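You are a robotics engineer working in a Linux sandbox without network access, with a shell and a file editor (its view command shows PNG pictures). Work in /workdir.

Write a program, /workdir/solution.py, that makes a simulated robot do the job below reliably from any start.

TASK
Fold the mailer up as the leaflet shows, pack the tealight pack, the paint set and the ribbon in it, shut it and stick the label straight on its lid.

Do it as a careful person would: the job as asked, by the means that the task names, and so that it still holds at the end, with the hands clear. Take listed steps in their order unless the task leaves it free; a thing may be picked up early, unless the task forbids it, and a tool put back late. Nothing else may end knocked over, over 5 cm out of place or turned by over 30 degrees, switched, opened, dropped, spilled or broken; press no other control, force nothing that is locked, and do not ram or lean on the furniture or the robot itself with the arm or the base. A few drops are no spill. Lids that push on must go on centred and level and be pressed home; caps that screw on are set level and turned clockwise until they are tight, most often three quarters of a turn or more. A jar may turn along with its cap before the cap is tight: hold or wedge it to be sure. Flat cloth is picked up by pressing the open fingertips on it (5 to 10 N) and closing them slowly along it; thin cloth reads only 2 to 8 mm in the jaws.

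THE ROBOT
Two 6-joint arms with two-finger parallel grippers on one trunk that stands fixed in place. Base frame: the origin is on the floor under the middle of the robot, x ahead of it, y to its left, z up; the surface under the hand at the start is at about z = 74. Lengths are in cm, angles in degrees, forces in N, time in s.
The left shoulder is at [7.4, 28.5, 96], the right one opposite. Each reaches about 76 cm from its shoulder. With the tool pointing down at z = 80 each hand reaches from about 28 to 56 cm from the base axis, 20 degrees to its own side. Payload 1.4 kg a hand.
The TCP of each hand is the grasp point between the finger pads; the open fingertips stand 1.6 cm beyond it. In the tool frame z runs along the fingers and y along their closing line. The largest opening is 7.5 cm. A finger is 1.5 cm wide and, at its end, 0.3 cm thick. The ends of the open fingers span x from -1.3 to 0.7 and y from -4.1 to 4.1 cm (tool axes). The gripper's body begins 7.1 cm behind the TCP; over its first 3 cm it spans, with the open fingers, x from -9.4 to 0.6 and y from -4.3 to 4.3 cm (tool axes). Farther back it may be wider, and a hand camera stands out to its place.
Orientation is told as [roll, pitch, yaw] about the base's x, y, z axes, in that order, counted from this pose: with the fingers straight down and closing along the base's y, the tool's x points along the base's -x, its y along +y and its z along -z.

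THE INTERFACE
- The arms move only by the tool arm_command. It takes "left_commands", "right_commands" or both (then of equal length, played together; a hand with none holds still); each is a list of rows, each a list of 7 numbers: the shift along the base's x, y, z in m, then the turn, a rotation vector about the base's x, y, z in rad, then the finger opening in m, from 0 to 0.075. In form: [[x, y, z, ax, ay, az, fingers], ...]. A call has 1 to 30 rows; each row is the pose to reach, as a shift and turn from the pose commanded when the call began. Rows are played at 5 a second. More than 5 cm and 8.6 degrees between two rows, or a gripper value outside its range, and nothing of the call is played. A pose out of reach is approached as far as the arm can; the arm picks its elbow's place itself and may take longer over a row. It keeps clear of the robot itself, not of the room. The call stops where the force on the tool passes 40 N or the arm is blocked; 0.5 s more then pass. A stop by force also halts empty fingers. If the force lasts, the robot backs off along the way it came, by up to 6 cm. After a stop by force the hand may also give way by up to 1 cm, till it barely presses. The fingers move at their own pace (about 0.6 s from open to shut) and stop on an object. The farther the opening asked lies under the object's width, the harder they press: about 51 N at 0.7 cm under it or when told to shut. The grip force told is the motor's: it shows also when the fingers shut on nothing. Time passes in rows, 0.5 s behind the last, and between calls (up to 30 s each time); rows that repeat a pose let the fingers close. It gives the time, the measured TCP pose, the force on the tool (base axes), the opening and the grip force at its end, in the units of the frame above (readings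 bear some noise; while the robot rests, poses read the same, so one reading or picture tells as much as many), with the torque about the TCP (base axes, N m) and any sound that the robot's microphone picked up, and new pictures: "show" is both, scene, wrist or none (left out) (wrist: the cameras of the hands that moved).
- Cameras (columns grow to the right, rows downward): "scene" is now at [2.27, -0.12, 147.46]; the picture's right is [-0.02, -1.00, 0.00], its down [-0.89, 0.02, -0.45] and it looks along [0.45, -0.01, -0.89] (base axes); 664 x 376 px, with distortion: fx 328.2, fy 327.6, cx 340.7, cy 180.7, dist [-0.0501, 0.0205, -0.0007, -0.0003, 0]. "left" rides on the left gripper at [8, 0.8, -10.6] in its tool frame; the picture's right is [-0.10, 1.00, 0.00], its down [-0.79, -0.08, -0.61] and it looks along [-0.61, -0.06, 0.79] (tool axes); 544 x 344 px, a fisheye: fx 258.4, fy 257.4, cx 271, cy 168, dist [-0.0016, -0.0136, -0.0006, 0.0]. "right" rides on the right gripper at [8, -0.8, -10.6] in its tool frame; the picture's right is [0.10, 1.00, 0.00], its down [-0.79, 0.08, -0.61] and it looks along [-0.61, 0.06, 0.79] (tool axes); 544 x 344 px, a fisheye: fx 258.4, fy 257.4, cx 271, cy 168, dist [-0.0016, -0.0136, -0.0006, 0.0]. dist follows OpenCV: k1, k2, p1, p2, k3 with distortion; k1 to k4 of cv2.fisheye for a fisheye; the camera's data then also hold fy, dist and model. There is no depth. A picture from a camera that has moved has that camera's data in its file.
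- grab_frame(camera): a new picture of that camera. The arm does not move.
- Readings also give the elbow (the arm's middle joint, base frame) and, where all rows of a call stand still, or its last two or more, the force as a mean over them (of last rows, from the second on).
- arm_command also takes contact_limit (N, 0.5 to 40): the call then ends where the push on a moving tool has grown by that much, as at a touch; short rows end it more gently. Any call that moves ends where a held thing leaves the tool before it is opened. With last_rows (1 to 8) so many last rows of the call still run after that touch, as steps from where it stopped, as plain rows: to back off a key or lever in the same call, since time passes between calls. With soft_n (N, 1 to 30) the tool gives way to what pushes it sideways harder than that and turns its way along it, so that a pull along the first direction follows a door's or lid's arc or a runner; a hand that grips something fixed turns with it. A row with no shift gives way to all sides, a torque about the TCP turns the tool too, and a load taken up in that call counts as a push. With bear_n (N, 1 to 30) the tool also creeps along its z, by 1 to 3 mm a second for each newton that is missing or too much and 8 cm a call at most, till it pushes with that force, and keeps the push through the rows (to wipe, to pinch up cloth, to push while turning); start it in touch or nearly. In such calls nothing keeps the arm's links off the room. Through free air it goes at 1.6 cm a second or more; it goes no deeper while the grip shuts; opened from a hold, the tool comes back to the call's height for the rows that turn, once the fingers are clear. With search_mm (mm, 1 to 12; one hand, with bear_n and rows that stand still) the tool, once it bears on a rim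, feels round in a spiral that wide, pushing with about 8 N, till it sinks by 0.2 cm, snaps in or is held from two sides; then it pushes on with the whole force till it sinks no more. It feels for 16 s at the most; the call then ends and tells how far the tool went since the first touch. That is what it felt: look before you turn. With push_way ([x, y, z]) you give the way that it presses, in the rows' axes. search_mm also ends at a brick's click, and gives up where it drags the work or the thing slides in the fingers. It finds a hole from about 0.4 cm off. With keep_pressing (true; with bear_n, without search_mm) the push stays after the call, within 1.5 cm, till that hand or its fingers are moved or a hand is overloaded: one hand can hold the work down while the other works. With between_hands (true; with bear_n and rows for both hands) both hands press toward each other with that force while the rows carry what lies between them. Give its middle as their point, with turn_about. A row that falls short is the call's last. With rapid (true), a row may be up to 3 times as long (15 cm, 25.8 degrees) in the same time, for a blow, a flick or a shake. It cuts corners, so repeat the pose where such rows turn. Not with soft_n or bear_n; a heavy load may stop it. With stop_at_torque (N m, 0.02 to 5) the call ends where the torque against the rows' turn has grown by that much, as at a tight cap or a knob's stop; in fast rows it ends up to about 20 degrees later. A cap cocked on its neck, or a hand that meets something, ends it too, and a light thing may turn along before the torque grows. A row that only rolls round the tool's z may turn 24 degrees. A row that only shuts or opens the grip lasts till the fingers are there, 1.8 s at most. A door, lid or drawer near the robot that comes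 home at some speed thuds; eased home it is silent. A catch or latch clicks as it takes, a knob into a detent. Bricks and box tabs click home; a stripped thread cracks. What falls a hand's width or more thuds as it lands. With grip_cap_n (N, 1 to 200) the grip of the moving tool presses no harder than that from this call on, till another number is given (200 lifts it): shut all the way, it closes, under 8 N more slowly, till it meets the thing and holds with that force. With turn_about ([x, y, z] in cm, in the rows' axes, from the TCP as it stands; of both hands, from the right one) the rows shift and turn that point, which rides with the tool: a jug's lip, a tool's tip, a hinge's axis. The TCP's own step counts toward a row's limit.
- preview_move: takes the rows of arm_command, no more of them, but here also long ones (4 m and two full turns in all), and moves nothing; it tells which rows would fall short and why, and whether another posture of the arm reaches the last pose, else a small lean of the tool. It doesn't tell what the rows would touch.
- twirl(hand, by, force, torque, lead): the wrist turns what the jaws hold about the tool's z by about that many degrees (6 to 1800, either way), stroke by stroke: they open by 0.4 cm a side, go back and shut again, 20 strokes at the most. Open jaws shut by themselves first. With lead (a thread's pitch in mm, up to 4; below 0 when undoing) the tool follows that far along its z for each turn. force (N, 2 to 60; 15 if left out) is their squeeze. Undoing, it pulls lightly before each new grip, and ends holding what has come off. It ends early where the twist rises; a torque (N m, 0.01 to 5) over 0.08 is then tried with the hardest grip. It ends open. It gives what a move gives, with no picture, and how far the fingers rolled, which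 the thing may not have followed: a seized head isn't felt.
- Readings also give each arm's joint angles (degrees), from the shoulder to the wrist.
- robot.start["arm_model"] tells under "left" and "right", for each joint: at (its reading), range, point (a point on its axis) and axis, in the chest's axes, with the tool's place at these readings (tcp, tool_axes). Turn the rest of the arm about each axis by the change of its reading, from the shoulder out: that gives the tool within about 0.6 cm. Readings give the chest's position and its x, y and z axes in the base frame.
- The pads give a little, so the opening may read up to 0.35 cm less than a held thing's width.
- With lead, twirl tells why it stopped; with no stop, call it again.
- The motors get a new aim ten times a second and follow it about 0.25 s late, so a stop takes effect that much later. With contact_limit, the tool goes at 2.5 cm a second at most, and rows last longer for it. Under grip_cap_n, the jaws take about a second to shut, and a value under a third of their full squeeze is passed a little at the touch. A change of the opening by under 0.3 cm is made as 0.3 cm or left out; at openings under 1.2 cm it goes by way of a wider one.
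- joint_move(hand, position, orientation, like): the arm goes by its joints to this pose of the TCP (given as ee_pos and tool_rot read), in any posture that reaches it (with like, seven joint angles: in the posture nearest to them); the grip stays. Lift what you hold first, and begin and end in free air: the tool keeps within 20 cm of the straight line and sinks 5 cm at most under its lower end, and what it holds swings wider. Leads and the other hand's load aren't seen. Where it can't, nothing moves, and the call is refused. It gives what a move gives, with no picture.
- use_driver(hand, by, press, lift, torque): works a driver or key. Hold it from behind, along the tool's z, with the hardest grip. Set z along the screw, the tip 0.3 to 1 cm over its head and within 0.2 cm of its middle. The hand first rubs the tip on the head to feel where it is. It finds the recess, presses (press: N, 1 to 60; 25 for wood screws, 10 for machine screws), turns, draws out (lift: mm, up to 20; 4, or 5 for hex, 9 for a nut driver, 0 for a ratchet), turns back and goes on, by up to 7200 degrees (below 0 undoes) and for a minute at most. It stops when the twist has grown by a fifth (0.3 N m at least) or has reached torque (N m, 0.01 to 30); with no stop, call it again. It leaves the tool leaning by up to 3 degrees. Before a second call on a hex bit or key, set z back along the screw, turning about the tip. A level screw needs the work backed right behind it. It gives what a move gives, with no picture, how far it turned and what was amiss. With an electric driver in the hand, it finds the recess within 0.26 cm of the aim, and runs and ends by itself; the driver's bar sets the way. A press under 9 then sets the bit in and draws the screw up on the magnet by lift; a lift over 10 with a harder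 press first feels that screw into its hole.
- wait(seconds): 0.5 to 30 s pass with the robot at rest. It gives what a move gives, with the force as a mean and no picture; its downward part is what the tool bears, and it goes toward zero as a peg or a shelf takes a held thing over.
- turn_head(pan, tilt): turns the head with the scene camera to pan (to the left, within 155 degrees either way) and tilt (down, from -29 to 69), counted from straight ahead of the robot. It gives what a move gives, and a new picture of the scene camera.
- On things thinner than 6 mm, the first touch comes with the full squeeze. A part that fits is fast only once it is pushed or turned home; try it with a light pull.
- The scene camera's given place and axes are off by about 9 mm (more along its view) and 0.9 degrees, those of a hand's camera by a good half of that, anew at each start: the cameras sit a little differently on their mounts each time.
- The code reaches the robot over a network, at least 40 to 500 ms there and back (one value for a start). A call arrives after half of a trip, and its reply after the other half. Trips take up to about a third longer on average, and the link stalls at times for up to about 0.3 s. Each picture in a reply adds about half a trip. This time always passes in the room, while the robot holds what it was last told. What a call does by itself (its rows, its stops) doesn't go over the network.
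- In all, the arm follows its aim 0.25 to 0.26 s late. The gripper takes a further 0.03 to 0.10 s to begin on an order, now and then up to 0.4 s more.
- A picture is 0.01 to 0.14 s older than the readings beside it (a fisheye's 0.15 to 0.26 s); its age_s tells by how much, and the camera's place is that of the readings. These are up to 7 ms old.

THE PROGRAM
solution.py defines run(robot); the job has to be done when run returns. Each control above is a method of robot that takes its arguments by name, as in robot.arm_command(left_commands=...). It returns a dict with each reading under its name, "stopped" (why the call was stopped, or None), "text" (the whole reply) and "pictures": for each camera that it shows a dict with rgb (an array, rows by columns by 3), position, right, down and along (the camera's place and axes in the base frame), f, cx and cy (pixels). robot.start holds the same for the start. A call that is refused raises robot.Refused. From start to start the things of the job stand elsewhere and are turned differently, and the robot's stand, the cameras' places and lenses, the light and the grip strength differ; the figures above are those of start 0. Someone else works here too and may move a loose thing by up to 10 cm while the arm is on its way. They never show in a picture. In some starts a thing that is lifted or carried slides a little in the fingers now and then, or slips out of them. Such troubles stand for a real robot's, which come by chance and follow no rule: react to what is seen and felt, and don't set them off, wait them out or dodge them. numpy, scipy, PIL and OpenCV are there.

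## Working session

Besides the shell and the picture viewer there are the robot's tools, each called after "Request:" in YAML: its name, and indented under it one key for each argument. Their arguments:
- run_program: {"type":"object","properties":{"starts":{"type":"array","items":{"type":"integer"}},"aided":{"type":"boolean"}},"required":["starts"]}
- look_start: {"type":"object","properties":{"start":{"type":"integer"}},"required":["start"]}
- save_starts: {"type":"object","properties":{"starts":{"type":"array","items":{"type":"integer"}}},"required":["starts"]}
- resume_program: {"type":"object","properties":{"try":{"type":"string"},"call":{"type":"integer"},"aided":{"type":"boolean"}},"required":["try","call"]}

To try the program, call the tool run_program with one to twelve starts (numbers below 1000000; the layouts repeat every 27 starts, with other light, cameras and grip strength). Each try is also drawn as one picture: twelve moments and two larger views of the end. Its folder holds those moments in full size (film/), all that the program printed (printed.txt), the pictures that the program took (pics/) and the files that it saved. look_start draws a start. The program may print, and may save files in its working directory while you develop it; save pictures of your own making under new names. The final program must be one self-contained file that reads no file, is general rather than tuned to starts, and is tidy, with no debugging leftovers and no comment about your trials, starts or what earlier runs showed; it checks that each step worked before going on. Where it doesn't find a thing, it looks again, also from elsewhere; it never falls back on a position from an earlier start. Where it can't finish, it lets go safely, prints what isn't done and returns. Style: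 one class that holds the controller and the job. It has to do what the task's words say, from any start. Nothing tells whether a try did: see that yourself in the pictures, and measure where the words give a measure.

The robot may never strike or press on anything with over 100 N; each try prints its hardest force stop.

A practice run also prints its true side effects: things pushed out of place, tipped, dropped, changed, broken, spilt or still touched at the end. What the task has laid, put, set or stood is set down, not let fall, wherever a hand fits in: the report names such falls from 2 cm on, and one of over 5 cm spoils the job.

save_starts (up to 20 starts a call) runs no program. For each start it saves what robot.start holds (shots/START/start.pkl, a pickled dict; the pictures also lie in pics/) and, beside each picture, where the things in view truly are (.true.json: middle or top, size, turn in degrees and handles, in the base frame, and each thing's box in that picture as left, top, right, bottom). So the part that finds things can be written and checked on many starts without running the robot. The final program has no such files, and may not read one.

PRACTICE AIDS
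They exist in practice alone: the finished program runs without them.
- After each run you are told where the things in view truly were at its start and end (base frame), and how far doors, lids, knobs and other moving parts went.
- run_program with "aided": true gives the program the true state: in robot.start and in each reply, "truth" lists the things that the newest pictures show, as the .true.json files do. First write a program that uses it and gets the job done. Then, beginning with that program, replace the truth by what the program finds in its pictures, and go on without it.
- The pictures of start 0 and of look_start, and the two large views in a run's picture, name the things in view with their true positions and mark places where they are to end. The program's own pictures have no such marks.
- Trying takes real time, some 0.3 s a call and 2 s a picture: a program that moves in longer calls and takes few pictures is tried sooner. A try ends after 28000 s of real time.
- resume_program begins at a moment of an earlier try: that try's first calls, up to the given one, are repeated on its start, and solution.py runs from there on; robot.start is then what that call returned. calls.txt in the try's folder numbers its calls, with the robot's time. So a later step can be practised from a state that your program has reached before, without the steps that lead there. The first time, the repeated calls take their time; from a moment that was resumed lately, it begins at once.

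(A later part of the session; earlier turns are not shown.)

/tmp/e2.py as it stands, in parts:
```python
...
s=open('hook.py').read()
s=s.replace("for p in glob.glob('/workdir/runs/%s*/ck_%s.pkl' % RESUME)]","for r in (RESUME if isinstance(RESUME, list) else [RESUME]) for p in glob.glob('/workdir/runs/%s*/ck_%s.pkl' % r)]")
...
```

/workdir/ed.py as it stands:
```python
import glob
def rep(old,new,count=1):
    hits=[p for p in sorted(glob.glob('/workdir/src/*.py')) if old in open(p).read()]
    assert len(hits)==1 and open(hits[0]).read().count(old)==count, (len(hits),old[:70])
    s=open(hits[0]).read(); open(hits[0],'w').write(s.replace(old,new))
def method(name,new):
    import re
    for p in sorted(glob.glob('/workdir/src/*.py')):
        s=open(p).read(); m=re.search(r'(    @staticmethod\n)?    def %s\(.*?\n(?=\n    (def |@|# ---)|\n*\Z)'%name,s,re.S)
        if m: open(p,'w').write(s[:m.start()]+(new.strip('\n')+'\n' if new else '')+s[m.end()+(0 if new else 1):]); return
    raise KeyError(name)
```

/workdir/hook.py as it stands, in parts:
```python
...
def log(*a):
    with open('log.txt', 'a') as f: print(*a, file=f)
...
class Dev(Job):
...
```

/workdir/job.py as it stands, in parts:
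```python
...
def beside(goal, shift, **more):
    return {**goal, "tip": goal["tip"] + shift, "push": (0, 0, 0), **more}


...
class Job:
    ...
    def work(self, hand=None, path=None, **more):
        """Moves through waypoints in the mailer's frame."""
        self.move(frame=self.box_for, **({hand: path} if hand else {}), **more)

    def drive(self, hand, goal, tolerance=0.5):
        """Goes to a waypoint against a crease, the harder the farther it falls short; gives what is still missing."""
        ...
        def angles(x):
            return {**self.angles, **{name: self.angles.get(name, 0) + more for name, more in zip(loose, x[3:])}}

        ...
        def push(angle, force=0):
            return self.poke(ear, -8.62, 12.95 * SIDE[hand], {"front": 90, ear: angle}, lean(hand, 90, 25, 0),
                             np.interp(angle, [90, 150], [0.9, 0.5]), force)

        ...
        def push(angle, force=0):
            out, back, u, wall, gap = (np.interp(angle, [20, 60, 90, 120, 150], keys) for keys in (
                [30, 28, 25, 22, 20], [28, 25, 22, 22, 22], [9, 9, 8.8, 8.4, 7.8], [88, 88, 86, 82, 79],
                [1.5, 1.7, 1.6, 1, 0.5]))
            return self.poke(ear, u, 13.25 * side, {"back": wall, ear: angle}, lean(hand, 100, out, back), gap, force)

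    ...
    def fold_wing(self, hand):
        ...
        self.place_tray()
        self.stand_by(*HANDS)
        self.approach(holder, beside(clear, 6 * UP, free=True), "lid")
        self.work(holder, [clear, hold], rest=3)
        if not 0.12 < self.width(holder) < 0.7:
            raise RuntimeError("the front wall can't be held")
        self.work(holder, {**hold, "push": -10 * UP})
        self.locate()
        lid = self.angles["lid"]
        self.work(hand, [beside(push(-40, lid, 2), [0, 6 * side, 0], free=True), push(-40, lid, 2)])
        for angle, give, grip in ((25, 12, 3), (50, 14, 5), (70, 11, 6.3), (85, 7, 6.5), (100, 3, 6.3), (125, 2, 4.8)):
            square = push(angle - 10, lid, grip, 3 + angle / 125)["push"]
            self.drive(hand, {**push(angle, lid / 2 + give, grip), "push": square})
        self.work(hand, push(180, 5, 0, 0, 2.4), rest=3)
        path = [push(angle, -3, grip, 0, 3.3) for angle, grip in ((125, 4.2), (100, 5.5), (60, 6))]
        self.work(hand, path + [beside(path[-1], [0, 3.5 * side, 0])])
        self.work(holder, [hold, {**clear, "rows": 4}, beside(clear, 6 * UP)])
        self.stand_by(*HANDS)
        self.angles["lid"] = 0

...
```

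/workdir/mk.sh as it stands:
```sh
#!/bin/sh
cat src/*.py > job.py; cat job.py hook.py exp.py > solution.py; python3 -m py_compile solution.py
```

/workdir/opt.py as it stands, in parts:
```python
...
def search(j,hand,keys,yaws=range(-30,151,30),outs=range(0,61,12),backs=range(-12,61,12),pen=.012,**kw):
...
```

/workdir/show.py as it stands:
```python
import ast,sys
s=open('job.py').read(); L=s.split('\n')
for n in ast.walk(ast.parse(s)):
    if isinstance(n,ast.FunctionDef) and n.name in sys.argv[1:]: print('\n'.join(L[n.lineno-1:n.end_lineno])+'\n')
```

```bash
cd /workdir && cat > t37.py <<'EOF'
import glob,re,sys
import numpy as np
for d in sorted(glob.glob('runs/12[2678]_start*')+glob.glob('runs/13[1-9]_start*')):
    try: L=open(d+'/log.txt').read().split('\n')
    except Exception: continue
    st={}; rows=[]; cur=None; step=None
    for l in L:
        if l.startswith('== '):
            step=l.split()[1]
            for k,v in re.findall(r'(\w+)=(-?\d+)',l.split(']')[-1]): st[k]=int(v)
            continue
        if not l.startswith('['): continue
        head=l.split('|')[0]
        for k,v in re.findall(r'(\w+)=(-?\d+)',head): st[k]=int(v)
        if 'fold_wing' in head and step in('lw','rw'):
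            h='L' if step=='lw' else 'R'
            m=re.search(r'd\[([^\]]*)\].* '+h+r'\[([^\]]*)\]F\[([^\]]*)\]g([\d.]+)',l)
            if m:
                dd=np.array(eval('['+m[1]+']'));p=np.array(eval('['+m[2]+']'));g=float(m[4])
                if 8<p[2]<15 and abs(p[1])<14 and g>2.5:
                    lid=st.get('L',0); hinge=5.77-(p[2]-6.3)*np.tan(np.radians(lid))
                    fu=p[0]-g/2-dd[0]; fv=abs(p[1]-dd[1])
                    rows.append((step,f"{st.get(step,0):3d}/{lid:3d}/{hinge-fu:4.1f},{fv-8.62:4.1f}"))
    for s in('lw','rw'):
        r=[x for k,x in rows if k==s][:6]
        if r: print(d[5:].replace('_start',':'),s,' | '.join(r))
EOF
python t37.py
```

```text
122:135 lw  15/-14/ 2.3, 3.9 |  26/-14/ 3.5, 3.8 |  32/-14/ 3.4, 2.6 |  19/  6/-0.5, 0.7 |  17/  4/-1.3,-0.7 |  29/  2/ 2.3, 4.0
122:135 rw  23/  2/ 2.2, 3.5 |  37/  2/ 3.3, 3.3 |  70/  2/ 4.0, 1.9 | 100/  0/ 3.7,-0.1 | 125/ -4/ 2.9,-2.0
122:136 lw  23/-14/ 3.2, 3.5 |  31/-14/ 4.0, 3.5 |  66/-14/ 4.4, 1.8 | 103/ -6/ 3.4,-0.2 | 129/-10/ 3.0,-2.0
122:136 rw  24/  0/ 2.3, 3.6 |  39/  0/ 3.4, 3.3 |  72/  0/ 4.2, 2.0 | 100/  0/ 3.5,-0.0 | 124/ -4/ 2.8,-1.6
122:138 lw  19/-12/ 2.6, 4.1 |  36/-12/ 4.2, 3.6 |  67/-12/ 4.4, 2.1 |  98/ -6/ 3.1, 0.3 | 126/-12/ 2.9,-1.7
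122:138 rw  22/  0/ 2.0, 3.6 |  35/  0/ 3.1, 3.4 |  66/  0/ 3.7, 2.3 |  97/  0/ 3.2, 0.4 | 127/ -4/ 2.8,-1.8
122:140 lw  23/-14/ 2.9, 3.9 |  38/-14/ 4.1, 3.6 |  70/-14/ 4.8, 2.1 |  98/ -5/ 3.3, 0.2 | 124/-10/ 3.1,-1.7
122:140 rw  26/ -2/ 2.8, 3.6 |  41/ -2/ 3.9, 3.3 |  75/ -2/ 4.4, 1.8 | 105/ -2/ 4.0,-0.3 | 129/ -4/ 3.1,-2.1
122:141 lw  17/-14/ 2.5, 3.4 |  29/-14/ 3.8, 3.3 |  37/-14/ 4.0, 2.3 |  30/  5/ 0.5, 0.7 |  19/  5/-0.6,-1.2 |  35/  2/ 2.8, 3.7
122:141 rw  27/  2/ 2.1, 3.6 |  40/  2/ 2.9, 3.5 |  79/  2/ 4.0, 2.0 | 106/ -1/ 3.8,-0.2 | 129/ -4/ 3.0,-1.9
122:142 lw  21/-15/ 3.2, 4.1 |  39/-15/ 4.5, 3.7 |  75/-15/ 5.1, 1.9 | 105/ -8/ 3.8,-0.2 | 125/-12/ 3.2,-1.7
122:142 rw  25/ -2/ 2.5, 3.7 |  38/ -2/ 3.6, 3.5 |  72/ -2/ 4.2, 1.9 | 102/ -2/ 3.7,-0.0 | 129/ -4/ 3.1,-1.9
122:151 lw  22/-15/ 2.8, 3.7 |  34/-15/ 3.9, 3.4 |  66/-15/ 4.4, 2.0 |  59/-15/ 3.1, 1.0 |  48/  4/-0.6, 0.1 |  52/  0/ 3.5, 3.8
122:151 rw  27/  0/ 2.7, 3.8 |  48/  0/ 4.1, 3.3 |  74/  0/ 4.3, 1.8 | 102/  0/ 3.9,-0.2 | 125/ -4/ 3.4,-2.0
122:154 lw  26/-15/ 3.0, 4.0 |  41/-15/ 4.1, 3.7 |  75/-15/ 5.3, 2.0 | 102/ -7/ 3.9,-0.1 | 124/-10/ 3.0,-1.8
122:154 rw  24/  0/ 2.4, 3.8 |  37/ 11/ 2.3, 3.5 |  70/  5/ 3.4, 2.0 | 102/ -1/ 3.8,-0.1 | 127/ -5/ 3.1,-1.9
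126:143 lw  23/-14/ 2.9, 3.9 |  39/-14/ 4.1, 3.6 |  71/-14/ 4.5, 2.0 | 106/ -8/ 3.8,-0.3 | 127/-11/ 2.8,-1.8
126:143 rw  26/  0/ 2.7, 3.6 |  42/  0/ 3.7, 3.2 |  74/  0/ 4.4, 1.8 | 102/  0/ 3.9,-0.2 | 126/ -4/ 3.3,-2.0
126:146 lw  20/-13/ 2.8, 3.7 |  32/-13/ 3.9, 3.7 |  62/-13/ 4.3, 2.5 |  43/  4/ 0.7, 1.1 |  49/  4/-0.4, 0.1 |  49/  0/ 3.5, 3.8
126:146 rw  25/  0/ 2.5, 3.5 |  41/  0/ 3.6, 3.1 |  78/  0/ 4.5, 1.6 | 105/  0/ 4.1,-0.5 | 130/ -3/ 3.2,-2.3
126:147 lw  20/-14/ 2.8, 3.6 |  31/-14/ 4.1, 3.5 |  58/-14/ 4.3, 2.4 |  43/  4/ 0.9, 1.0 |  45/  2/-0.1, 0.2 |  45/  1/ 3.6, 4.1
126:147 rw  25/  1/ 2.7, 3.7 |  44/  1/ 3.9, 3.4 |  81/  1/ 5.0, 1.8 | 104/  1/ 4.4,-0.2 | 126/ -3/ 3.7,-2.0
126:148 lw  24/-14/ 2.9, 3.3 |  34/-14/ 4.0, 3.4 |  62/-14/ 4.3, 2.1 | 103/ -6/ 3.3,-0.0 | 129/-10/ 2.9,-1.9
126:148 rw  24/ -1/ 2.4, 3.6 |  35/ -1/ 3.3, 3.4 |  64/ -1/ 3.7, 2.3 | 102/ -1/ 3.7, 0.1 | 130/ -5/ 3.1,-2.0
126:150 lw  24/-14/ 3.0, 3.7 |  35/-14/ 4.1, 3.6 |  65/-14/ 4.5, 2.2 | 103/ -6/ 3.2, 0.1 | 129/-11/ 2.8,-1.7
126:150 rw  23/  0/ 2.4, 3.8 |  36/  0/ 3.6, 3.5 |  73/  0/ 4.1, 1.8 | 100/  0/ 3.3, 0.1 | 128/ -5/ 2.9,-1.9
126:152 lw  21/-14/ 2.5, 3.5 |  31/-14/ 3.7, 3.4 |  62/-14/ 4.3, 2.2 |  80/  1/ 1.4, 0.8 |  48/  1/-0.1, 0.3 |  54/ -1/ 3.7, 3.5
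126:152 rw  23/  0/ 2.5, 3.7 |  35/  0/ 3.5, 3.6 |  69/  0/ 4.1, 2.1 | 101/  0/ 3.7, 0.1 | 127/ -5/ 3.2,-1.8
126:155 lw  20/-15/ 3.0, 3.9 |  33/-15/ 4.2, 3.7 |  62/-15/ 4.7, 2.2 |  34/  4/ 0.5, 0.9 |  46/  4/-0.4, 0.2 |  45/  0/ 3.7, 4.4
126:156 lw  26/ -7/ 2.6, 3.9 |  39/ -7/ 3.6, 3.7 |  66/ -7/ 3.5, 2.0 |  44/  5/ 0.4, 0.9 |  49/  5/-0.7,-0.1 |  49/  1/ 3.9, 4.1
126:156 rw  25/  2/ 1.9, 3.7 |  43/  2/ 3.1, 3.3 |  80/  2/ 3.8, 1.7 | 108/ -1/ 3.7,-0.5 | 134/ -3/ 2.6,-2.3
126:157 lw  20/-15/ 3.0, 3.5 |  31/-15/ 4.0, 3.3 |  64/-15/ 4.7, 2.1 | 104/ -7/ 3.7,-0.2 | 130/-11/ 2.9,-1.9
126:157 rw  24/ -2/ 2.7, 3.6 |  38/ -2/ 3.7, 3.4 |  75/ -2/ 4.3, 1.9 | 106/ -2/ 4.1,-0.3 | 132/ -4/ 3.0,-2.1
126:158 lw  20/-14/ 3.0, 3.8 |  32/-14/ 4.2, 3.6 |  63/-14/ 4.5, 2.2 |  46/  4/ 0.8, 1.0 |  46/  2/-0.2, 0.1 |  46/  2/ 3.8, 4.0
126:158 rw  25/  2/ 2.1, 3.5 |  36/  2/ 2.9, 3.2 |  69/  2/ 3.7, 2.1 | 105/ -1/ 4.0,-0.0 | 128/ -4/ 3.2,-1.8
126:160 lw  18/-15/ 2.8, 3.8 |  29/-15/ 4.0, 3.7 |  57/-15/ 4.4, 2.3 |  34/  6/ 0.4, 1.0 |  28/  6/-0.6,-0.7 |  42/  0/ 3.3, 4.0
126:160 rw  25/  2/ 2.1, 3.4 |  40/  2/ 3.2, 3.1 |  75/  2/ 3.8, 1.6 | 107/ -1/ 4.0,-0.6 | 132/ -4/ 3.1,-2.5
127:155 lw  24/-15/ 3.3, 4.0 |  42/-15/ 4.7, 3.7 |  73/-15/ 5.9, 2.2 |  91/ -4/ 4.7, 0.9 | 105/ -6/ 4.5,-0.3 | 122/ -9/ 3.5,-1.7
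128:153 lw  22/-14/ 3.4, 3.9 |  41/-14/ 4.6, 3.5 |  68/-14/ 5.5, 2.3 |  89/-14/ 6.0, 0.9 | 104/ -6/ 4.5,-0.4 | 121/ -8/ 3.6,-1.7
131:175 lw  28/-13/ 3.3, 3.6 |  47/-13/ 4.5, 3.2 |  79/-13/ 5.9, 1.8 |  93/ -4/ 4.8, 0.6 | 107/ -6/ 4.6,-0.7 | 122/ -8/ 3.4,-1.8
131:175 rw  25/  0/ 2.5, 3.9 |  50/  0/ 4.1, 3.2 |  79/  0/ 5.2, 1.8 |  94/  0/ 5.4, 0.5 | 106/  0/ 4.7,-0.6 | 129/ -3/ 3.7,-2.5
131:179 lw  26/-13/ 3.1, 3.7 |  40/-13/ 4.2, 3.5 |  68/-13/ 5.1, 2.2 |  93/ -4/ 4.5, 0.6 | 105/ -6/ 4.3,-0.5 | 123/ -9/ 3.4,-1.8
131:179 rw  22/  0/ 2.4, 3.8 |  37/  0/ 3.6, 3.4 |  67/  0/ 4.5, 2.2 |  86/  4/ 4.4, 1.0 | 100/  0/ 4.1,-0.2 | 126/ -4/ 3.3,-2.1
131:181 lw  27/-14/ 3.3, 3.9 |  52/-14/ 4.8, 3.2 |  66/-14/ 6.6, 1.6 |  39/ -5/ 5.7,-0.0 |  39/ -5/ 4.9,-1.1 |  39/ -5/ 3.5,-2.8
131:194 lw  26/-14/ 3.5, 4.0 |  49/-14/ 4.9, 3.3 |  74/-14/ 5.5, 2.0 |  89/ -3/ 4.5, 0.8 | 104/ -6/ 4.3,-0.4 | 122/ -9/ 3.4,-1.9
131:194 rw  26/  0/ 2.5, 3.7 |  39/  0/ 3.5, 3.5 |  68/  0/ 4.6, 2.3 |  90/  0/ 5.1, 0.9 | 104/  0/ 4.5,-0.3 | 127/ -3/ 3.4,-2.0
```

```bash
cd /workdir && python show.py fold_flap is_bent steps attempt let_go run; grep -n "def run" job.py; tail -8 job.py
```

```text
def run(robot):
    Job(robot).run()

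    def is_bent(self, name):
        """Tells whether an ear or a wing stands at a right angle: by its outline or, over the card, by its cut edge."""
        camera, index = self.look(), list(RIMS).index(name)
        (pink, wood, _), edges = self.card_colours(camera), self.cut_edges(camera)

        def evidence(angle):
            points = self.rims({**self.angles, name: angle}, self.local(camera.position))
            pixels = self.project(camera, self.at(points, self.box))
            if "front" not in name:
                return (self.silhouette(pixels, pink.shape) * (pink - wood)).sum() / 1000
            upper = (abs(RIMS[name][:, 1]) > 10.4) & (self.per_panel(points)[index][:, 2] > 4)
            return self.sample(edges, self.per_panel(pixels)[index][upper]).mean()

        return max(map(evidence, range(-40, 66, 7))) < max(map(evidence, range(79, 111, 7))) + 0.008

    def fold_flap(self, name, fold):
        """Folds an ear or a wing, and once more if it hasn't stayed."""
        for _ in range(2):
            fold(name.split("_")[0])
            self.angles[name] = 90
            self.locate("lid")
            if self.is_bent(name):
                return
        raise RuntimeError("it doesn't stay bent")

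    def steps(self):
        """What is to be done, the method that does it, and the creases that it leaves in doubt if it fails."""
        def flap(name, fold):
            return f"fold the {name.replace('_', ' ')} in", partial(self.fold_flap, name, fold), [name, "lid"]

        def side(hand):
            return (f"roll the {hand} side wall over", partial(self.fold_side, hand),
                    [f"{hand}_outer", f"{hand}_inner"])

        return [("find the flat mailer", self.survey, []),
                ("raise the front wall", self.fold_front, ["front"]),
                flap("right_front_ear", self.fold_front_ear),
                ("raise the back wall", self.fold_back, ["back", "lid"]),
                flap("right_back_ear", self.fold_back_ear),
                ("set the back wall upright", self.straighten_back, ["lid"]),
                side("right"),
                ("change hands", self.change_hands, ["lid"]),
                flap("left_front_ear", self.fold_front_ear),
                flap("left_back_ear", self.fold_back_ear),
                side("left"),
                ("pack the three things", self.pack, ["lid"]),
                flap("left_wing", self.fold_wing),
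                ("bend the tuck flap", self.fold_tuck, ["lid", "tuck"]),
                flap("right_wing", self.fold_wing),
                ("shut the lid", self.shut_lid, []),
                ("stick the label on", self.stick_label, [])]

    def let_go(self):
        """Stops pushing, sets down what is carried, opens both hands and takes them clear of the work.

        A hand that holds the mailer opens last, once it has brought it back to where it was meant to be.
        """
        holds = {hand: self.aim(hand) for hand, arm in self.arms.items() if arm.held_box is not None}
        with suppress(RuntimeError, self.robot.Refused):
            self.move(**{hand: dict(push=(0, 0, 0), rows=5) for hand in HANDS})
        self.halt()
        with suppress(RuntimeError, self.robot.Refused):
            self.put_back()
        for hand, arm in sorted(self.arms.items(), key=lambda item: item[0] in holds):
            if hand == "left" and self.slip is not None:
                continue
            if hand in holds:
                with suppress(RuntimeError, self.robot.Refused):
                    self.move(step=1.2, rest=2, **{hand: dict(tip=holds[hand]["tip"], rot=holds[hand]["rot"])})
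            with suppress(RuntimeError, self.robot.Refused):
                self.move(**{hand: dict(grip=min(self.width(hand) + 2.4, 7.5), rows=2)}, rest=2, grip_cap_n=200)
                arm.held_box, here = None, self.aim(hand)
                ways = [backed(here, 9), beside(backed(here, 5), 5 * UP), beside(here, 7 * UP)]
                if here["tip"][2] < TABLE + 21:
                    self.move(step=1.5, **{hand: max(ways, key=lambda goal: min(self.margin(hand, goal), 1))})
        for hand, arm in self.arms.items():
            with suppress(RuntimeError, self.robot.Refused):
                self.park(hand)
            with suppress(self.robot.Refused):
                self.reply = self.robot.joint_move(hand=hand, position=[30, 42 * SIDE[hand], 97.5],
                                                   orientation=[0, 0, 0], like=self.reply[hand + "_joint angles"])
                arm.sent, arm.q = (np.array([30, 42 * SIDE[hand], 97.5]), DOWN), self.read_joints(hand)

    def attempt(self, what, step, creases):
        """Does a step, beginning it anew if something goes wrong; tells whether it got done."""
        for _ in range(3):
            try:
                step()
                return True
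            except (RuntimeError, self.robot.Refused) as trouble:
                print(f"Trying to {what}: {trouble}.")
                self.let_go()
                self.relocate(creases)
        return False

    def run(self):
        steps = self.steps()
        while steps and self.attempt(*steps[0]):
            steps.pop(0)
        if steps:
            print("Not done: " + "; ".join(what for what, _, _ in steps) + ".")
        else:
            print("The mailer is folded, packed, shut and labelled.")

1832:    def run(self):
1842:def run(robot):
        if steps:
            print("Not done: " + "; ".join(what for what, _, _ in steps) + ".")
        else:
            print("The mailer is folded, packed, shut and labelled.")


def run(robot):
    Job(robot).run()
```

```bash
cd /workdir && cp job.py old/job_run131.py && PYTHONPATH=. python - <<'EOF'
from ed import *
rep('''        lid = self.angles["lid"]
        self.work(hand, [beside(push(-40, lid, 2), [0, 6 * side, 0], free=True), push(-40, lid, 2)])
        for angle, give, grip in ((25, 12, 3), (50, 14, 5), (70, 11, 6.3), (85, 7, 6.5), (100, 3, 6.3), (125, 2, 4.8)):
            square = push(angle - 10, lid, grip, 3 + angle / 125)["push"]
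            self.drive(hand, {**push(angle, lid / 2 + give, grip), "push": square})
''','''        lid, force = self.angles["lid"], 3
        self.work(hand, [beside(push(-40, lid, 2), [0, 6 * side, 0], free=True), push(-40, lid, 2)])
        for angle, give, grip in ((25, 12, 3), (50, 14, 5), (70, 11, 6.3), (85, 7, 6.5), (100, 3, 6.3), (125, 2, 4.8)):
            square = push(angle - 10, lid, grip, force + angle / 125)["push"]
            miss = self.drive(hand, {**push(angle, lid / 2 + give, grip), "push": square})
            force = np.clip(force + 1.2 * (miss + 0.3), 1, 3.5)
''')
EOF
cat >> hook.py <<'EOF'
def _drive(s, hand, goal, tolerance=0.5):
    r = Job.drive(s, hand, goal, tolerance)
    if sys._getframe(1).f_code.co_name == 'fold_wing': log('    miss %.2f push %.1f -> %.1f' % (r, np.linalg.norm(goal['push']), np.linalg.norm(s.arms[hand].push[:3])))
    return r
Dev.drive = _drive
EOF
cat > exp.py <<'EOF'
RESUME=[('131_start181','lw'),('131_start194','lw'),('126_start160','lw'),('126_start155','lw')]
UNTIL='shut'
EOF
./mk.sh; for r in 131_start181 131_start194 126_start160; do grep '^== lw' runs/$r/log.txt | cut -c1-60; done; grep -n -i 'peel\|shut_lid' runs/131_start175/log.txt | cut -c1-170 | head -50
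```

```text
== lw call 586 t=605 cpu=20 [39.67 -6.   -0.48] ri=90 rfe=90
== lw call 514 t=638 cpu=18 [42.12 -3.7  -1.19] ri=89 rt=90 
== lw call 587 t=911 cpu=20 [38.71 -0.09 -0.48] li=89 lt=90 
374:[827] shut_lid:1610  L=0 | d[-0.1,0.1,0] L[4.6,13.2,20.0]F[-1,0,0]g6.5/0
376:[830] shut_lid:1611  T=121 L=12 | d[0.3,0.1,1] L[3.1,0.3,15.2]F[-2,0,3]g3.3/0
377:[832] shut_lid:1614  T=127 L=24 | d[0.3,0.1,1] L[1.1,-0.0,13.7]F[2,0,4]g3.3/2
378:[834] shut_lid:1614  T=129 L=40 | d[0.3,0.1,1] L[-0.6,-0.1,11.8]F[1,0,5]g3.4/2
379:[836] shut_lid:1614   | d[0.3,0.1,1] L[-0.6,-0.1,11.8]F[1,-1,4]g3.4/3
380:[838] shut_lid:1614   | d[0.3,0.1,1] L[-0.6,-0.1,11.7]F[0,-1,4]g3.4/3
381:[840] shut_lid:1614  T=127 L=45 | d[0.3,0.1,1] L[-1.0,-0.0,11.4]F[0,-2,5]g3.4/3
382:[842] shut_lid:1614  T=124 L=61 | d[0.3,0.1,1] L[-2.1,0.0,9.6]F[0,0,2]g3.4/2
383:[844] shut_lid:1614  L=69 | d[0.3,0.1,1] L[-2.6,0.1,8.3]F[-1,-1,3]g3.4/2
384:[846] shut_lid:1614  L=74 | d[0.4,0.1,1] L[-2.5,-0.0,7.4]F[-1,1,6]g3.7/0
385:[848] shut_lid:1622  T=88 L=91 | d[-0.6,0.5,2] L[-5.9,0.6,6.3]F[-1,2,10]g7.5/0
386:[850] shut_lid:1629   | d[-0.6,0.5,2] L[-6.7,7.1,16.0]F[0,0,-1]g7.5/0
398:[885] peel_label:1665   |  L[12.1,40.5,7.9]F[2,0,0]g0.0/56
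```

Request:
resume_program:
  try: "131_start181"
  call: 586
  aided: true

```text
start 181: the program ran to its end; ended at 864 s after 282 calls; force stops 0; side effects: none; picture: runs/132_start181/film.png
truly, at the start (base frame, cm): mailer middle [32.4, -11.7, 74.1], turned -71.0 degrees; tealight pack middle [30.7, -48.8, 75.9], turned -56.0 degrees; mailer inside top [32.8, -11.6, 74.3], turned -71.0 degrees; paint set middle [38.4, -44.1, 75.9], turned -63.0 degrees; ribbon middle [46.1, -39.4, 75.8], turned -59.0 degrees; label middle [39.2, 31.0, 81.5], turned -88.0 degrees; mailer left outer wall middle [28.1, 0.5, 74.1], turned to -0.0 degrees (shut 90.0, open 0.0); mailer left wall top middle [26.9, 3.8, 74.1], turned to 0.0 degrees (shut 90.0, open 0.0); mailer left front ear middle [20.2, -3.3, 74.1], turned to -0.0 degrees (shut 90.0, open 0.0); mailer left inner wall middle [25.8, 7.0, 74.1], turned to 0.0 degrees (shut 90.0, open 0.0); project board middle [38.4, -44.1, 74.4], turned -59.0 degrees; mailer left back ear middle [36.6, 2.4, 74.1], turned to 0.0 degrees (shut 90.0, open 0.0); mailer front wall middle [24.1, -14.7, 74.1], turned to 0.0 degrees (shut 90.0, open 0.0); mailer right inner wall middle [39.0, -30.5, 74.1], turned to 0.0 degrees (shut 90.0, open 0.0); mailer right front ear middle [28.2, -25.9, 74.1], turned to -0.0 degrees (shut 90.0, open 0.0); mailer right wall top middle [37.9, -27.3, 74.1], turned to 0.0 degrees (shut 90.0, open 0.0)
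truly, at the end (base frame, cm): mailer middle [38.5, -5.7, 74.1], turned -89.0 degrees; tealight pack middle [38.8, -0.6, 75.3], turned 1.0 degrees; mailer inside top [38.9, -5.7, 74.3], turned -89.0 degrees; paint set middle [38.6, -11.6, 75.3], turned 0.0 degrees; ribbon middle [38.5, -6.4, 75.2], turned -44.0 degrees; label middle [39.2, 31.0, 81.5], turned -88.0 degrees; project board middle [38.4, -44.1, 74.4], turned -59.0 degrees; label feeder middle [44.2, 31.2, 77.7], turned -88.0 degrees; mailer right lid wing middle [44.5, -16.6, 86.0], turned to -2.6 degrees (shut 90.0, open 0.0); mailer right wall top middle [38.7, -15.2, 80.5], turned to 89.0 degrees (shut 90.0, open 0.0); mailer right front ear middle [35.6, -15.3, 77.1], turned to 89.5 degrees (shut 90.0, open 0.0); mailer right outer wall middle [38.7, -15.5, 77.3], turned to 89.6 degrees (shut 90.0, open 0.0); mailer right inner wall middle [38.7, -14.8, 77.4], turned to 90.4 degrees (shut 90.0, open 0.0); mailer right back ear middle [41.8, -15.1, 77.1], turned to 89.5 degrees (shut 90.0, open 0.0); yellow t-shirt middle [56.7, -62.9, 77.4], its own corners (two of the hem, then the upper outer ends) [[66.4, -59.7, 74.3], [57.1, -59.4, 74.1], [49.8, -55.7, 74.4], [60.1, -72.5, 74.1]], the middle of its top edge [47.2, -67.0, 75.1], 23% lying open; mailer tuck flap middle [44.4, -5.6, 94.2], turned to -0.1 degrees (shut 90.0, open 0.0)
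truly, parts that move: mailer left outer wall turns from 90 (shut) to 0 (open) degrees: -0 at the start, -0 to 90.4 on the way, 89.6 at the end; mailer left wall top turns from 90 (shut) to 0 (open) degrees: 0 at the start, -0.9 to 97.8 on the way, 91 at the end; mailer left front ear turns from 90 (shut) to 0 (open) degrees: -0 at the start, -0.6 to 172 on the way, 89.5 at the end; mailer left inner wall turns from 90 (shut) to 0 (open) degrees: 0 at the start, -0.6 to 111.1 on the way, 88.4 at the end; mailer left back ear turns from 90 (shut) to 0 (open) degrees: 0 at the start, -41.9 to 167 on the way, 89.5 at the end; mailer front wall turns from 90 (shut) to 0 (open) degrees: 0 at the start, 0 to 118 on the way, 90.5 at the end; mailer right inner wall turns from 90 (shut) to 0 (open) degrees: 0 at the start, 0 to 110.9 on the way, 90.4 at the end; mailer right front ear turns from 90 (shut) to 0 (open) degrees: -0 at the start, -0 to 170 on the way, 89.5 at the end
Trying to fold the left wing in: it doesn't stay bent.
Trying to fold the left wing in: it doesn't stay bent.
Trying to fold the left wing in: it doesn't stay bent.
```

```bash
cd /workdir && grep -n 'miss\|fold_wing:15[23]\|is_bent' runs/132_start181/log.txt | cut -c1-130 | head -60
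```

```text
8:[597] fold_wing:1520  F=90 B=90 | d[-0.1,-0.1,0] R[-5.6,-1.8,3.5]F[0,0,1]g0.2/58
9:[599] fold_wing:1523   | d[-0.1,-0.1,0] R[-5.6,-2.0,3.4]F[-1,0,10]g0.2/58
10:[602] fold_wing:1526  lw=3 | d[-0.1,-0.1,0] L[11.1,11.3,11.2]F[0,1,0]g2.0/0
12:    miss -0.63 push 3.2 -> 3.2
14:    miss -0.28 push 3.0 -> 3.0
16:    miss -1.36 push 3.2 -> 3.2
18:    miss -1.22 push 2.0 -> 2.0
20:    miss -0.72 push 1.8 -> 1.8
22:    miss -0.52 push 2.0 -> 2.0
23:[616] fold_wing:1531  lw=5 L=4 T=1 | d[-0.1,-0.2,0] L[5.1,6.1,12.4]F[-2,2,2]g0.2/58
24:[618] fold_wing:1533  lw=21 | d[-0.1,-0.2,0] L[6.2,15.1,11.9]F[1,-1,0]g6.0/0
25:[620] fold_wing:1534   | d[-0.1,-0.2,0] R[-7.4,-1.9,9.6]F[-1,-1,-2]g5.0/0
26:[622] fold_wing:1535   | d[-0.1,-0.2,0] L[-3.6,28.1,17.0]F[0,0,-1]g0.0/43 R[-2.7,-28.2,17.3]F[1,-1,0]g0.0/41
28:    is_bent left_wing False
35:[635] fold_wing:1520   | d[-0.2,0.0,0] R[-5.7,-1.8,3.6]F[-2,-1,1]g0.2/58
36:[637] fold_wing:1523   | d[-0.2,0.0,0] R[-5.7,-2.0,3.5]F[-1,-1,13]g0.2/58
38:[640] fold_wing:1526   | d[-0.1,-0.1,0] L[9.9,11.0,11.6]F[-1,0,0]g2.0/0
40:    miss -1.27 push 3.2 -> 3.2
42:    miss -0.98 push 2.2 -> 2.2
44:    miss -1.23 push 1.6 -> 1.6
46:    miss -0.94 push 1.7 -> 1.7
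48:    miss -0.74 push 1.8 -> 1.8
50:    miss -0.45 push 2.0 -> 2.0
51:[654] fold_wing:1531  lw=5 L=4 | d[-0.1,-0.2,0] L[5.1,6.1,12.2]F[-2,1,1]g0.2/58
52:[656] fold_wing:1533  lw=20 | d[-0.1,-0.2,0] L[6.2,15.0,12.0]F[1,0,0]g6.0/0
53:[658] fold_wing:1534   | d[-0.1,-0.2,0] R[-7.3,-2.0,9.6]F[0,-1,-1]g5.0/0
54:[660] fold_wing:1535   | d[-0.1,-0.2,0] L[-3.4,28.1,16.7]F[1,0,0]g0.0/44 R[-2.9,-28.2,17.1]F[0,0,0]g0.0/44
56:    is_bent left_wing False
71:[691] fold_wing:1520   | d[-0.3,-0.1,0] R[-5.7,-1.7,3.6]F[-2,0,2]g0.2/58
72:[693] fold_wing:1523   | d[-0.3,-0.1,0] R[-5.8,-1.8,3.5]F[-2,1,12]g0.2/58
73:[696] fold_wing:1526   | d[-0.1,-0.1,0] L[10.0,11.0,11.6]F[0,0,1]g2.0/0
75:    miss -1.29 push 3.2 -> 3.2
77:    miss -0.86 push 2.2 -> 2.2
79:    miss -1.16 push 1.7 -> 1.7
81:    miss -0.95 push 1.7 -> 1.7
83:    miss -0.95 push 1.8 -> 1.8
85:    miss -0.62 push 2.0 -> 2.0
86:[710] fold_wing:1531  lw=6 L=5 | d[-0.1,-0.1,-0] L[5.3,6.3,12.5]F[-1,5,4]g0.2/58
87:[712] fold_wing:1533  lw=20 | d[-0.1,-0.1,-0] L[6.2,14.9,12.1]F[2,0,0]g6.1/0
88:[714] fold_wing:1534   | d[-0.1,-0.1,-0] R[-7.3,-1.9,9.6]F[0,0,-1]g5.0/0
89:[716] fold_wing:1535   | d[-0.1,-0.1,-0] L[-3.6,28.0,16.8]F[0,0,-2]g0.0/45 R[-2.8,-28.1,17.1]F[0,0,0]g0.0/44
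91:    is_bent left_wing False
98:[729] fold_wing:1520   | d[-0.5,-0.0,-0] R[-5.9,-1.8,3.6]F[-1,0,2]g0.2/58
99:[731] fold_wing:1523   | d[-0.4,-0.0,-0] R[-5.9,-2.0,3.5]F[-1,0,12]g0.2/58
101:[734] fold_wing:1526   | d[-0.1,-0.1,0] L[9.9,11.0,11.6]F[-2,0,0]g2.0/0
103:    miss -1.24 push 3.2 -> 3.2
105:    miss -0.79 push 2.3 -> 2.3
107:    miss -1.16 push 1.8 -> 1.8
109:    miss -0.83 push 1.7 -> 1.7
111:    miss -0.76 push 1.8 -> 1.8
113:    miss -0.59 push 2.0 -> 2.0
114:[748] fold_wing:1531  lw=6 L=5 | d[-0.1,-0.2,0] L[5.2,6.3,12.5]F[-1,4,4]g0.2/58
115:[750] fold_wing:1533  lw=20 | d[-0.1,-0.2,0] L[6.3,15.0,12.0]F[1,0,0]g6.1/0
116:[752] fold_wing:1534   | d[-0.1,-0.2,0] R[-7.2,-2.0,9.4]F[0,0,-1]g5.0/0
117:[754] fold_wing:1535   | d[-0.1,-0.2,0] L[-3.3,28.0,16.9]F[1,0,0]g0.0/44 R[-3.1,-28.2,17.2]F[-1,-1,-1]g0.0/43
119:    is_bent left_wing False
134:[785] fold_wing:1520   | d[-0.3,-0.1,-0] R[-5.7,-1.7,3.6]F[-2,0,1]g0.2/58
135:[787] fold_wing:1523   | d[-0.3,-0.1,-0] R[-5.7,-1.9,3.5]F[0,1,12]g0.2/58
136:[790] fold_wing:1526   | d[-0.2,-0.1,0] L[10.0,11.0,11.6]F[-1,1,1]g2.0/0
138:    miss -1.33 push 3.2 -> 3.2
```

```bash
cd /workdir && sed -n '10,22p;38,50p' runs/132_start181/log.txt | cut -c1-130; cat > exp.py <<'EOF'
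RESUME=[('131_start181','lw')]
UNTIL='tuck'
RETRY=False
WATCH={'fold_wing':['scene','left']}
def _ff(s,name,fold):
    fold('left'); raise KeyboardInterrupt
Dev.fold_flap=_ff
EOF
./mk.sh
```

```text
[602] fold_wing:1526  lw=3 | d[-0.1,-0.1,0] L[11.1,11.3,11.2]F[0,1,0]g2.0/0
[604] _drive:1957  lw=28 | d[-0.1,-0.1,0] L[5.2,12.3,11.9]F[3,0,0]g3.0/0
    miss -0.63 push 3.2 -> 3.2
[606] _drive:1957  lw=47 | d[-0.2,-0.1,1] L[4.9,12.0,11.9]F[4,2,0]g5.0/0
    miss -0.28 push 3.0 -> 3.0
[608] _drive:1957  lw=82 | d[-0.2,-0.1,1] L[3.7,10.3,11.8]F[-3,2,0]g6.3/0
    miss -1.36 push 3.2 -> 3.2
[610] _drive:1957  lw=38 | d[-0.2,-0.1,1] L[4.1,9.1,12.3]F[0,0,0]g6.6/0
    miss -1.22 push 2.0 -> 2.0
[612] _drive:1957  L=-5 | d[-0.2,-0.1,1] L[4.7,8.2,12.6]F[-1,0,1]g6.3/0
    miss -0.72 push 1.8 -> 1.8
[614] _drive:1957  T=-1 | d[-0.2,-0.1,1] L[5.0,6.3,12.7]F[-2,1,0]g4.8/0
    miss -0.52 push 2.0 -> 2.0
[640] fold_wing:1526   | d[-0.1,-0.1,0] L[9.9,11.0,11.6]F[-1,0,0]g2.0/0
[642] _drive:1957  lw=48 | d[-0.1,-0.1,0] L[4.1,12.4,11.3]F[2,1,-1]g3.0/0
    miss -1.27 push 3.2 -> 3.2
[644] _drive:1957  lw=66 | d[-0.1,-0.1,0] L[3.8,11.6,11.4]F[2,1,0]g5.0/0
    miss -0.98 push 2.2 -> 2.2
[646] _drive:1957  lw=31 | d[-0.1,-0.1,0] L[3.4,10.4,11.6]F[-1,1,0]g6.3/0
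    miss -1.23 push 1.6 -> 1.6
[648] _drive:1957   | d[-0.1,-0.1,0] L[3.7,9.4,12.0]F[0,0,1]g6.6/0
    miss -0.94 push 1.7 -> 1.7
[650] _drive:1957   | d[-0.1,-0.1,0] L[4.2,8.2,12.3]F[-1,0,1]g6.3/0
    miss -0.74 push 1.8 -> 1.8
[652] _drive:1957   | d[-0.1,-0.1,0] L[4.6,6.5,12.6]F[-1,1,0]g4.8/0
    miss -0.45 push 2.0 -> 2.0
```

Request:
resume_program:
  try: "131_start181"
  call: 586
  aided: true

```text
start 181: the program ran to its end; ended at 650 s after 82 calls; force stops 0; side effects: none; picture: runs/133_start181/film.png
truly, at the start (base frame, cm): mailer middle [32.4, -11.7, 74.1], turned -71.0 degrees; tealight pack middle [30.7, -48.8, 75.9], turned -56.0 degrees; mailer inside top [32.8, -11.6, 74.3], turned -71.0 degrees; paint set middle [38.4, -44.1, 75.9], turned -63.0 degrees; ribbon middle [46.1, -39.4, 75.8], turned -59.0 degrees; label middle [39.2, 31.0, 81.5], turned -88.0 degrees; mailer left outer wall middle [28.1, 0.5, 74.1], turned to -0.0 degrees (shut 90.0, open 0.0); mailer left wall top middle [26.9, 3.8, 74.1], turned to 0.0 degrees (shut 90.0, open 0.0); mailer left front ear middle [20.2, -3.3, 74.1], turned to -0.0 degrees (shut 90.0, open 0.0); mailer left inner wall middle [25.8, 7.0, 74.1], turned to 0.0 degrees (shut 90.0, open 0.0); project board middle [38.4, -44.1, 74.4], turned -59.0 degrees; mailer left back ear middle [36.6, 2.4, 74.1], turned to 0.0 degrees (shut 90.0, open 0.0); mailer front wall middle [24.1, -14.7, 74.1], turned to 0.0 degrees (shut 90.0, open 0.0); mailer right inner wall middle [39.0, -30.5, 74.1], turned to 0.0 degrees (shut 90.0, open 0.0); mailer right front ear middle [28.2, -25.9, 74.1], turned to -0.0 degrees (shut 90.0, open 0.0); mailer right wall top middle [37.9, -27.3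, 74.1], turned to 0.0 degrees (shut 90.0, open 0.0)
truly, at the end (base frame, cm): mailer middle [39.0, -6.1, 74.1], turned -90.0 degrees; tealight pack middle [39.3, -1.0, 75.3], turned 0.0 degrees; mailer inside top [39.4, -6.1, 74.3], turned -90.0 degrees; paint set middle [38.8, -11.9, 75.3], turned -1.0 degrees; ribbon middle [38.8, -6.7, 75.2], turned -46.0 degrees; label middle [39.2, 31.0, 81.5], turned -88.0 degrees; label feeder middle [44.2, 31.2, 77.7], turned -88.0 degrees; project board middle [38.4, -44.1, 74.4], turned -59.0 degrees; mailer right lid wing middle [44.9, -17.1, 86.0], turned to -2.7 degrees (shut 90.0, open 0.0); mailer left lid wing middle [44.1, 4.8, 86.0], turned to 20.4 degrees (shut 90.0, open 0.0); mailer right wall top middle [38.9, -15.6, 80.5], turned to 89.1 degrees (shut 90.0, open 0.0); mailer left wall top middle [39.0, 3.4, 80.4], turned to 91.1 degrees (shut 90.0, open 0.0); mailer right outer wall middle [38.9, -15.9, 77.3], turned to 89.6 degrees (shut 90.0, open 0.0); mailer left outer wall middle [39.0, 3.8, 77.3], turned to 89.6 degrees (shut 90.0, open 0.0); mailer right inner wall middle [38.9, -15.2, 77.4], turned to 90.2 degrees (shut 90.0, open 0.0); mailer left inner wall middle [39.0, 3.1, 77.3], turned to 88.2 degrees (shut 90.0, open 0.0)
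truly, parts that move: mailer left outer wall turns from 90 (shut) to 0 (open) degrees: -0 at the start, -0 to 89.6 on the way, 89.6 at the end; mailer left wall top turns from 90 (shut) to 0 (open) degrees: 0 at the start, 0 to 91.1 on the way, 91.1 at the end; mailer left front ear turns from 90 (shut) to 0 (open) degrees: -0 at the start, -0 to -0 on the way, -0 at the end; mailer left inner wall turns from 90 (shut) to 0 (open) degrees: 0 at the start, 0 to 88.2 on the way, 88.2 at the end; mailer left back ear turns from 90 (shut) to 0 (open) degrees: 0 at the start, 0 to 0 on the way, 0 at the end; mailer front wall turns from 90 (shut) to 0 (open) degrees: 0 at the start, 0 to 91.2 on the way, 90 at the end; mailer right inner wall turns from 90 (shut) to 0 (open) degrees: 0 at the start, 0 to 90.2 on the way, 90.2 at the end; mailer right front ear turns from 90 (shut) to 0 (open) degrees: -0 at the start, -0 to -0 on the way, -0 at the end
```

```bash
cd /workdir && grep -n 'drive\|miss' runs/133_start181/log.txt | cut -c1-130; ls runs/133_start181/pics | grep png | tr '\n' ' '; cat crop.py
```

```text
13:[622] _drive:1957  lw=28 L=4 | d[-0.2,-0.1,1] L[5.2,12.2,11.8]F[3,0,0]g3.0/0
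14:    miss -0.64 push 3.2 -> 3.2
15:[624] _drive:1957  lw=46 | d[-0.3,-0.1,1] L[5.0,12.0,11.8]F[3,2,0]g5.0/0
16:    miss -0.19 push 3.0 -> 3.0
17:[626] _drive:1957  lw=82 L=-2 | d[-0.3,-0.1,1] L[3.7,10.3,11.8]F[-2,2,-1]g6.3/0
18:    miss -1.35 push 3.3 -> 3.3
19:[628] _drive:1957  lw=40 L=-5 | d[-0.3,-0.1,1] L[4.2,9.2,12.3]F[-1,0,-1]g6.6/0
20:    miss -1.07 push 2.1 -> 2.1
21:[630] _drive:1957   | d[-0.3,-0.1,1] L[4.6,8.1,12.6]F[-1,0,1]g6.3/0
22:    miss -0.83 push 1.8 -> 1.8
23:[632] _drive:1957  T=-1 | d[-0.3,-0.1,1] L[5.0,6.3,12.8]F[-1,2,0]g4.8/0
24:    miss -0.51 push 2.0 -> 2.0
634_scene.png 637_scene.png 638_scene.png 641_scene.png 642_left.png 645_scene.png 646_left.png 647_scene.png 650_scene.png 651_left.png 654_scene.png 655_left.png 658_scene.png 659_left.png 660_scene.png 663_scene.png 664_left.png 667_scene.png 668_left.png 683_scene.png 684_left.png 687_scene.png 688_left.png 691_scene.png 692_left.png 695_scene.png 696_left.png 699_scene.png 700_left.png 703_scene.png 704_left.png 707_scene.png 708_left.png 711_scene.png 712_left.png 715_scene.png 716_left.png import sys,glob
from PIL import Image, ImageDraw
# crop.py RUNDIR x0,y0,x1,y1 scale cols names...
d='runs/'+sys.argv[1]; box=tuple(map(int,sys.argv[2].split(','))); sc=float(sys.argv[3]); cols=int(sys.argv[4]); T=[]
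for n in sys.argv[5:]:
    f=(glob.glob(f'{d}/film/{n[1:]}_*.png') if n[0]=='f' else glob.glob(f'{d}/pics/{n}_*.png'))[0]
    im=Image.open(f).convert('RGB')
    if 'left' not in f and 'right' not in f: im=im.crop(box)
    im=im.resize((int((box[2]-box[0])*sc),int((box[3]-box[1])*sc)),Image.LANCZOS)
    ImageDraw.Draw(im).text((3,3),f.split('/')[-1],fill=(0,0,255)); T.append(im)
w,h=T[0].size; M=Image.new('RGB',(w*cols,h*((len(T)+cols-1)//cols)))
for i,t in enumerate(T): M.paste(t,(i%cols*w,i//cols*h))
M.save('view/a.png')
```

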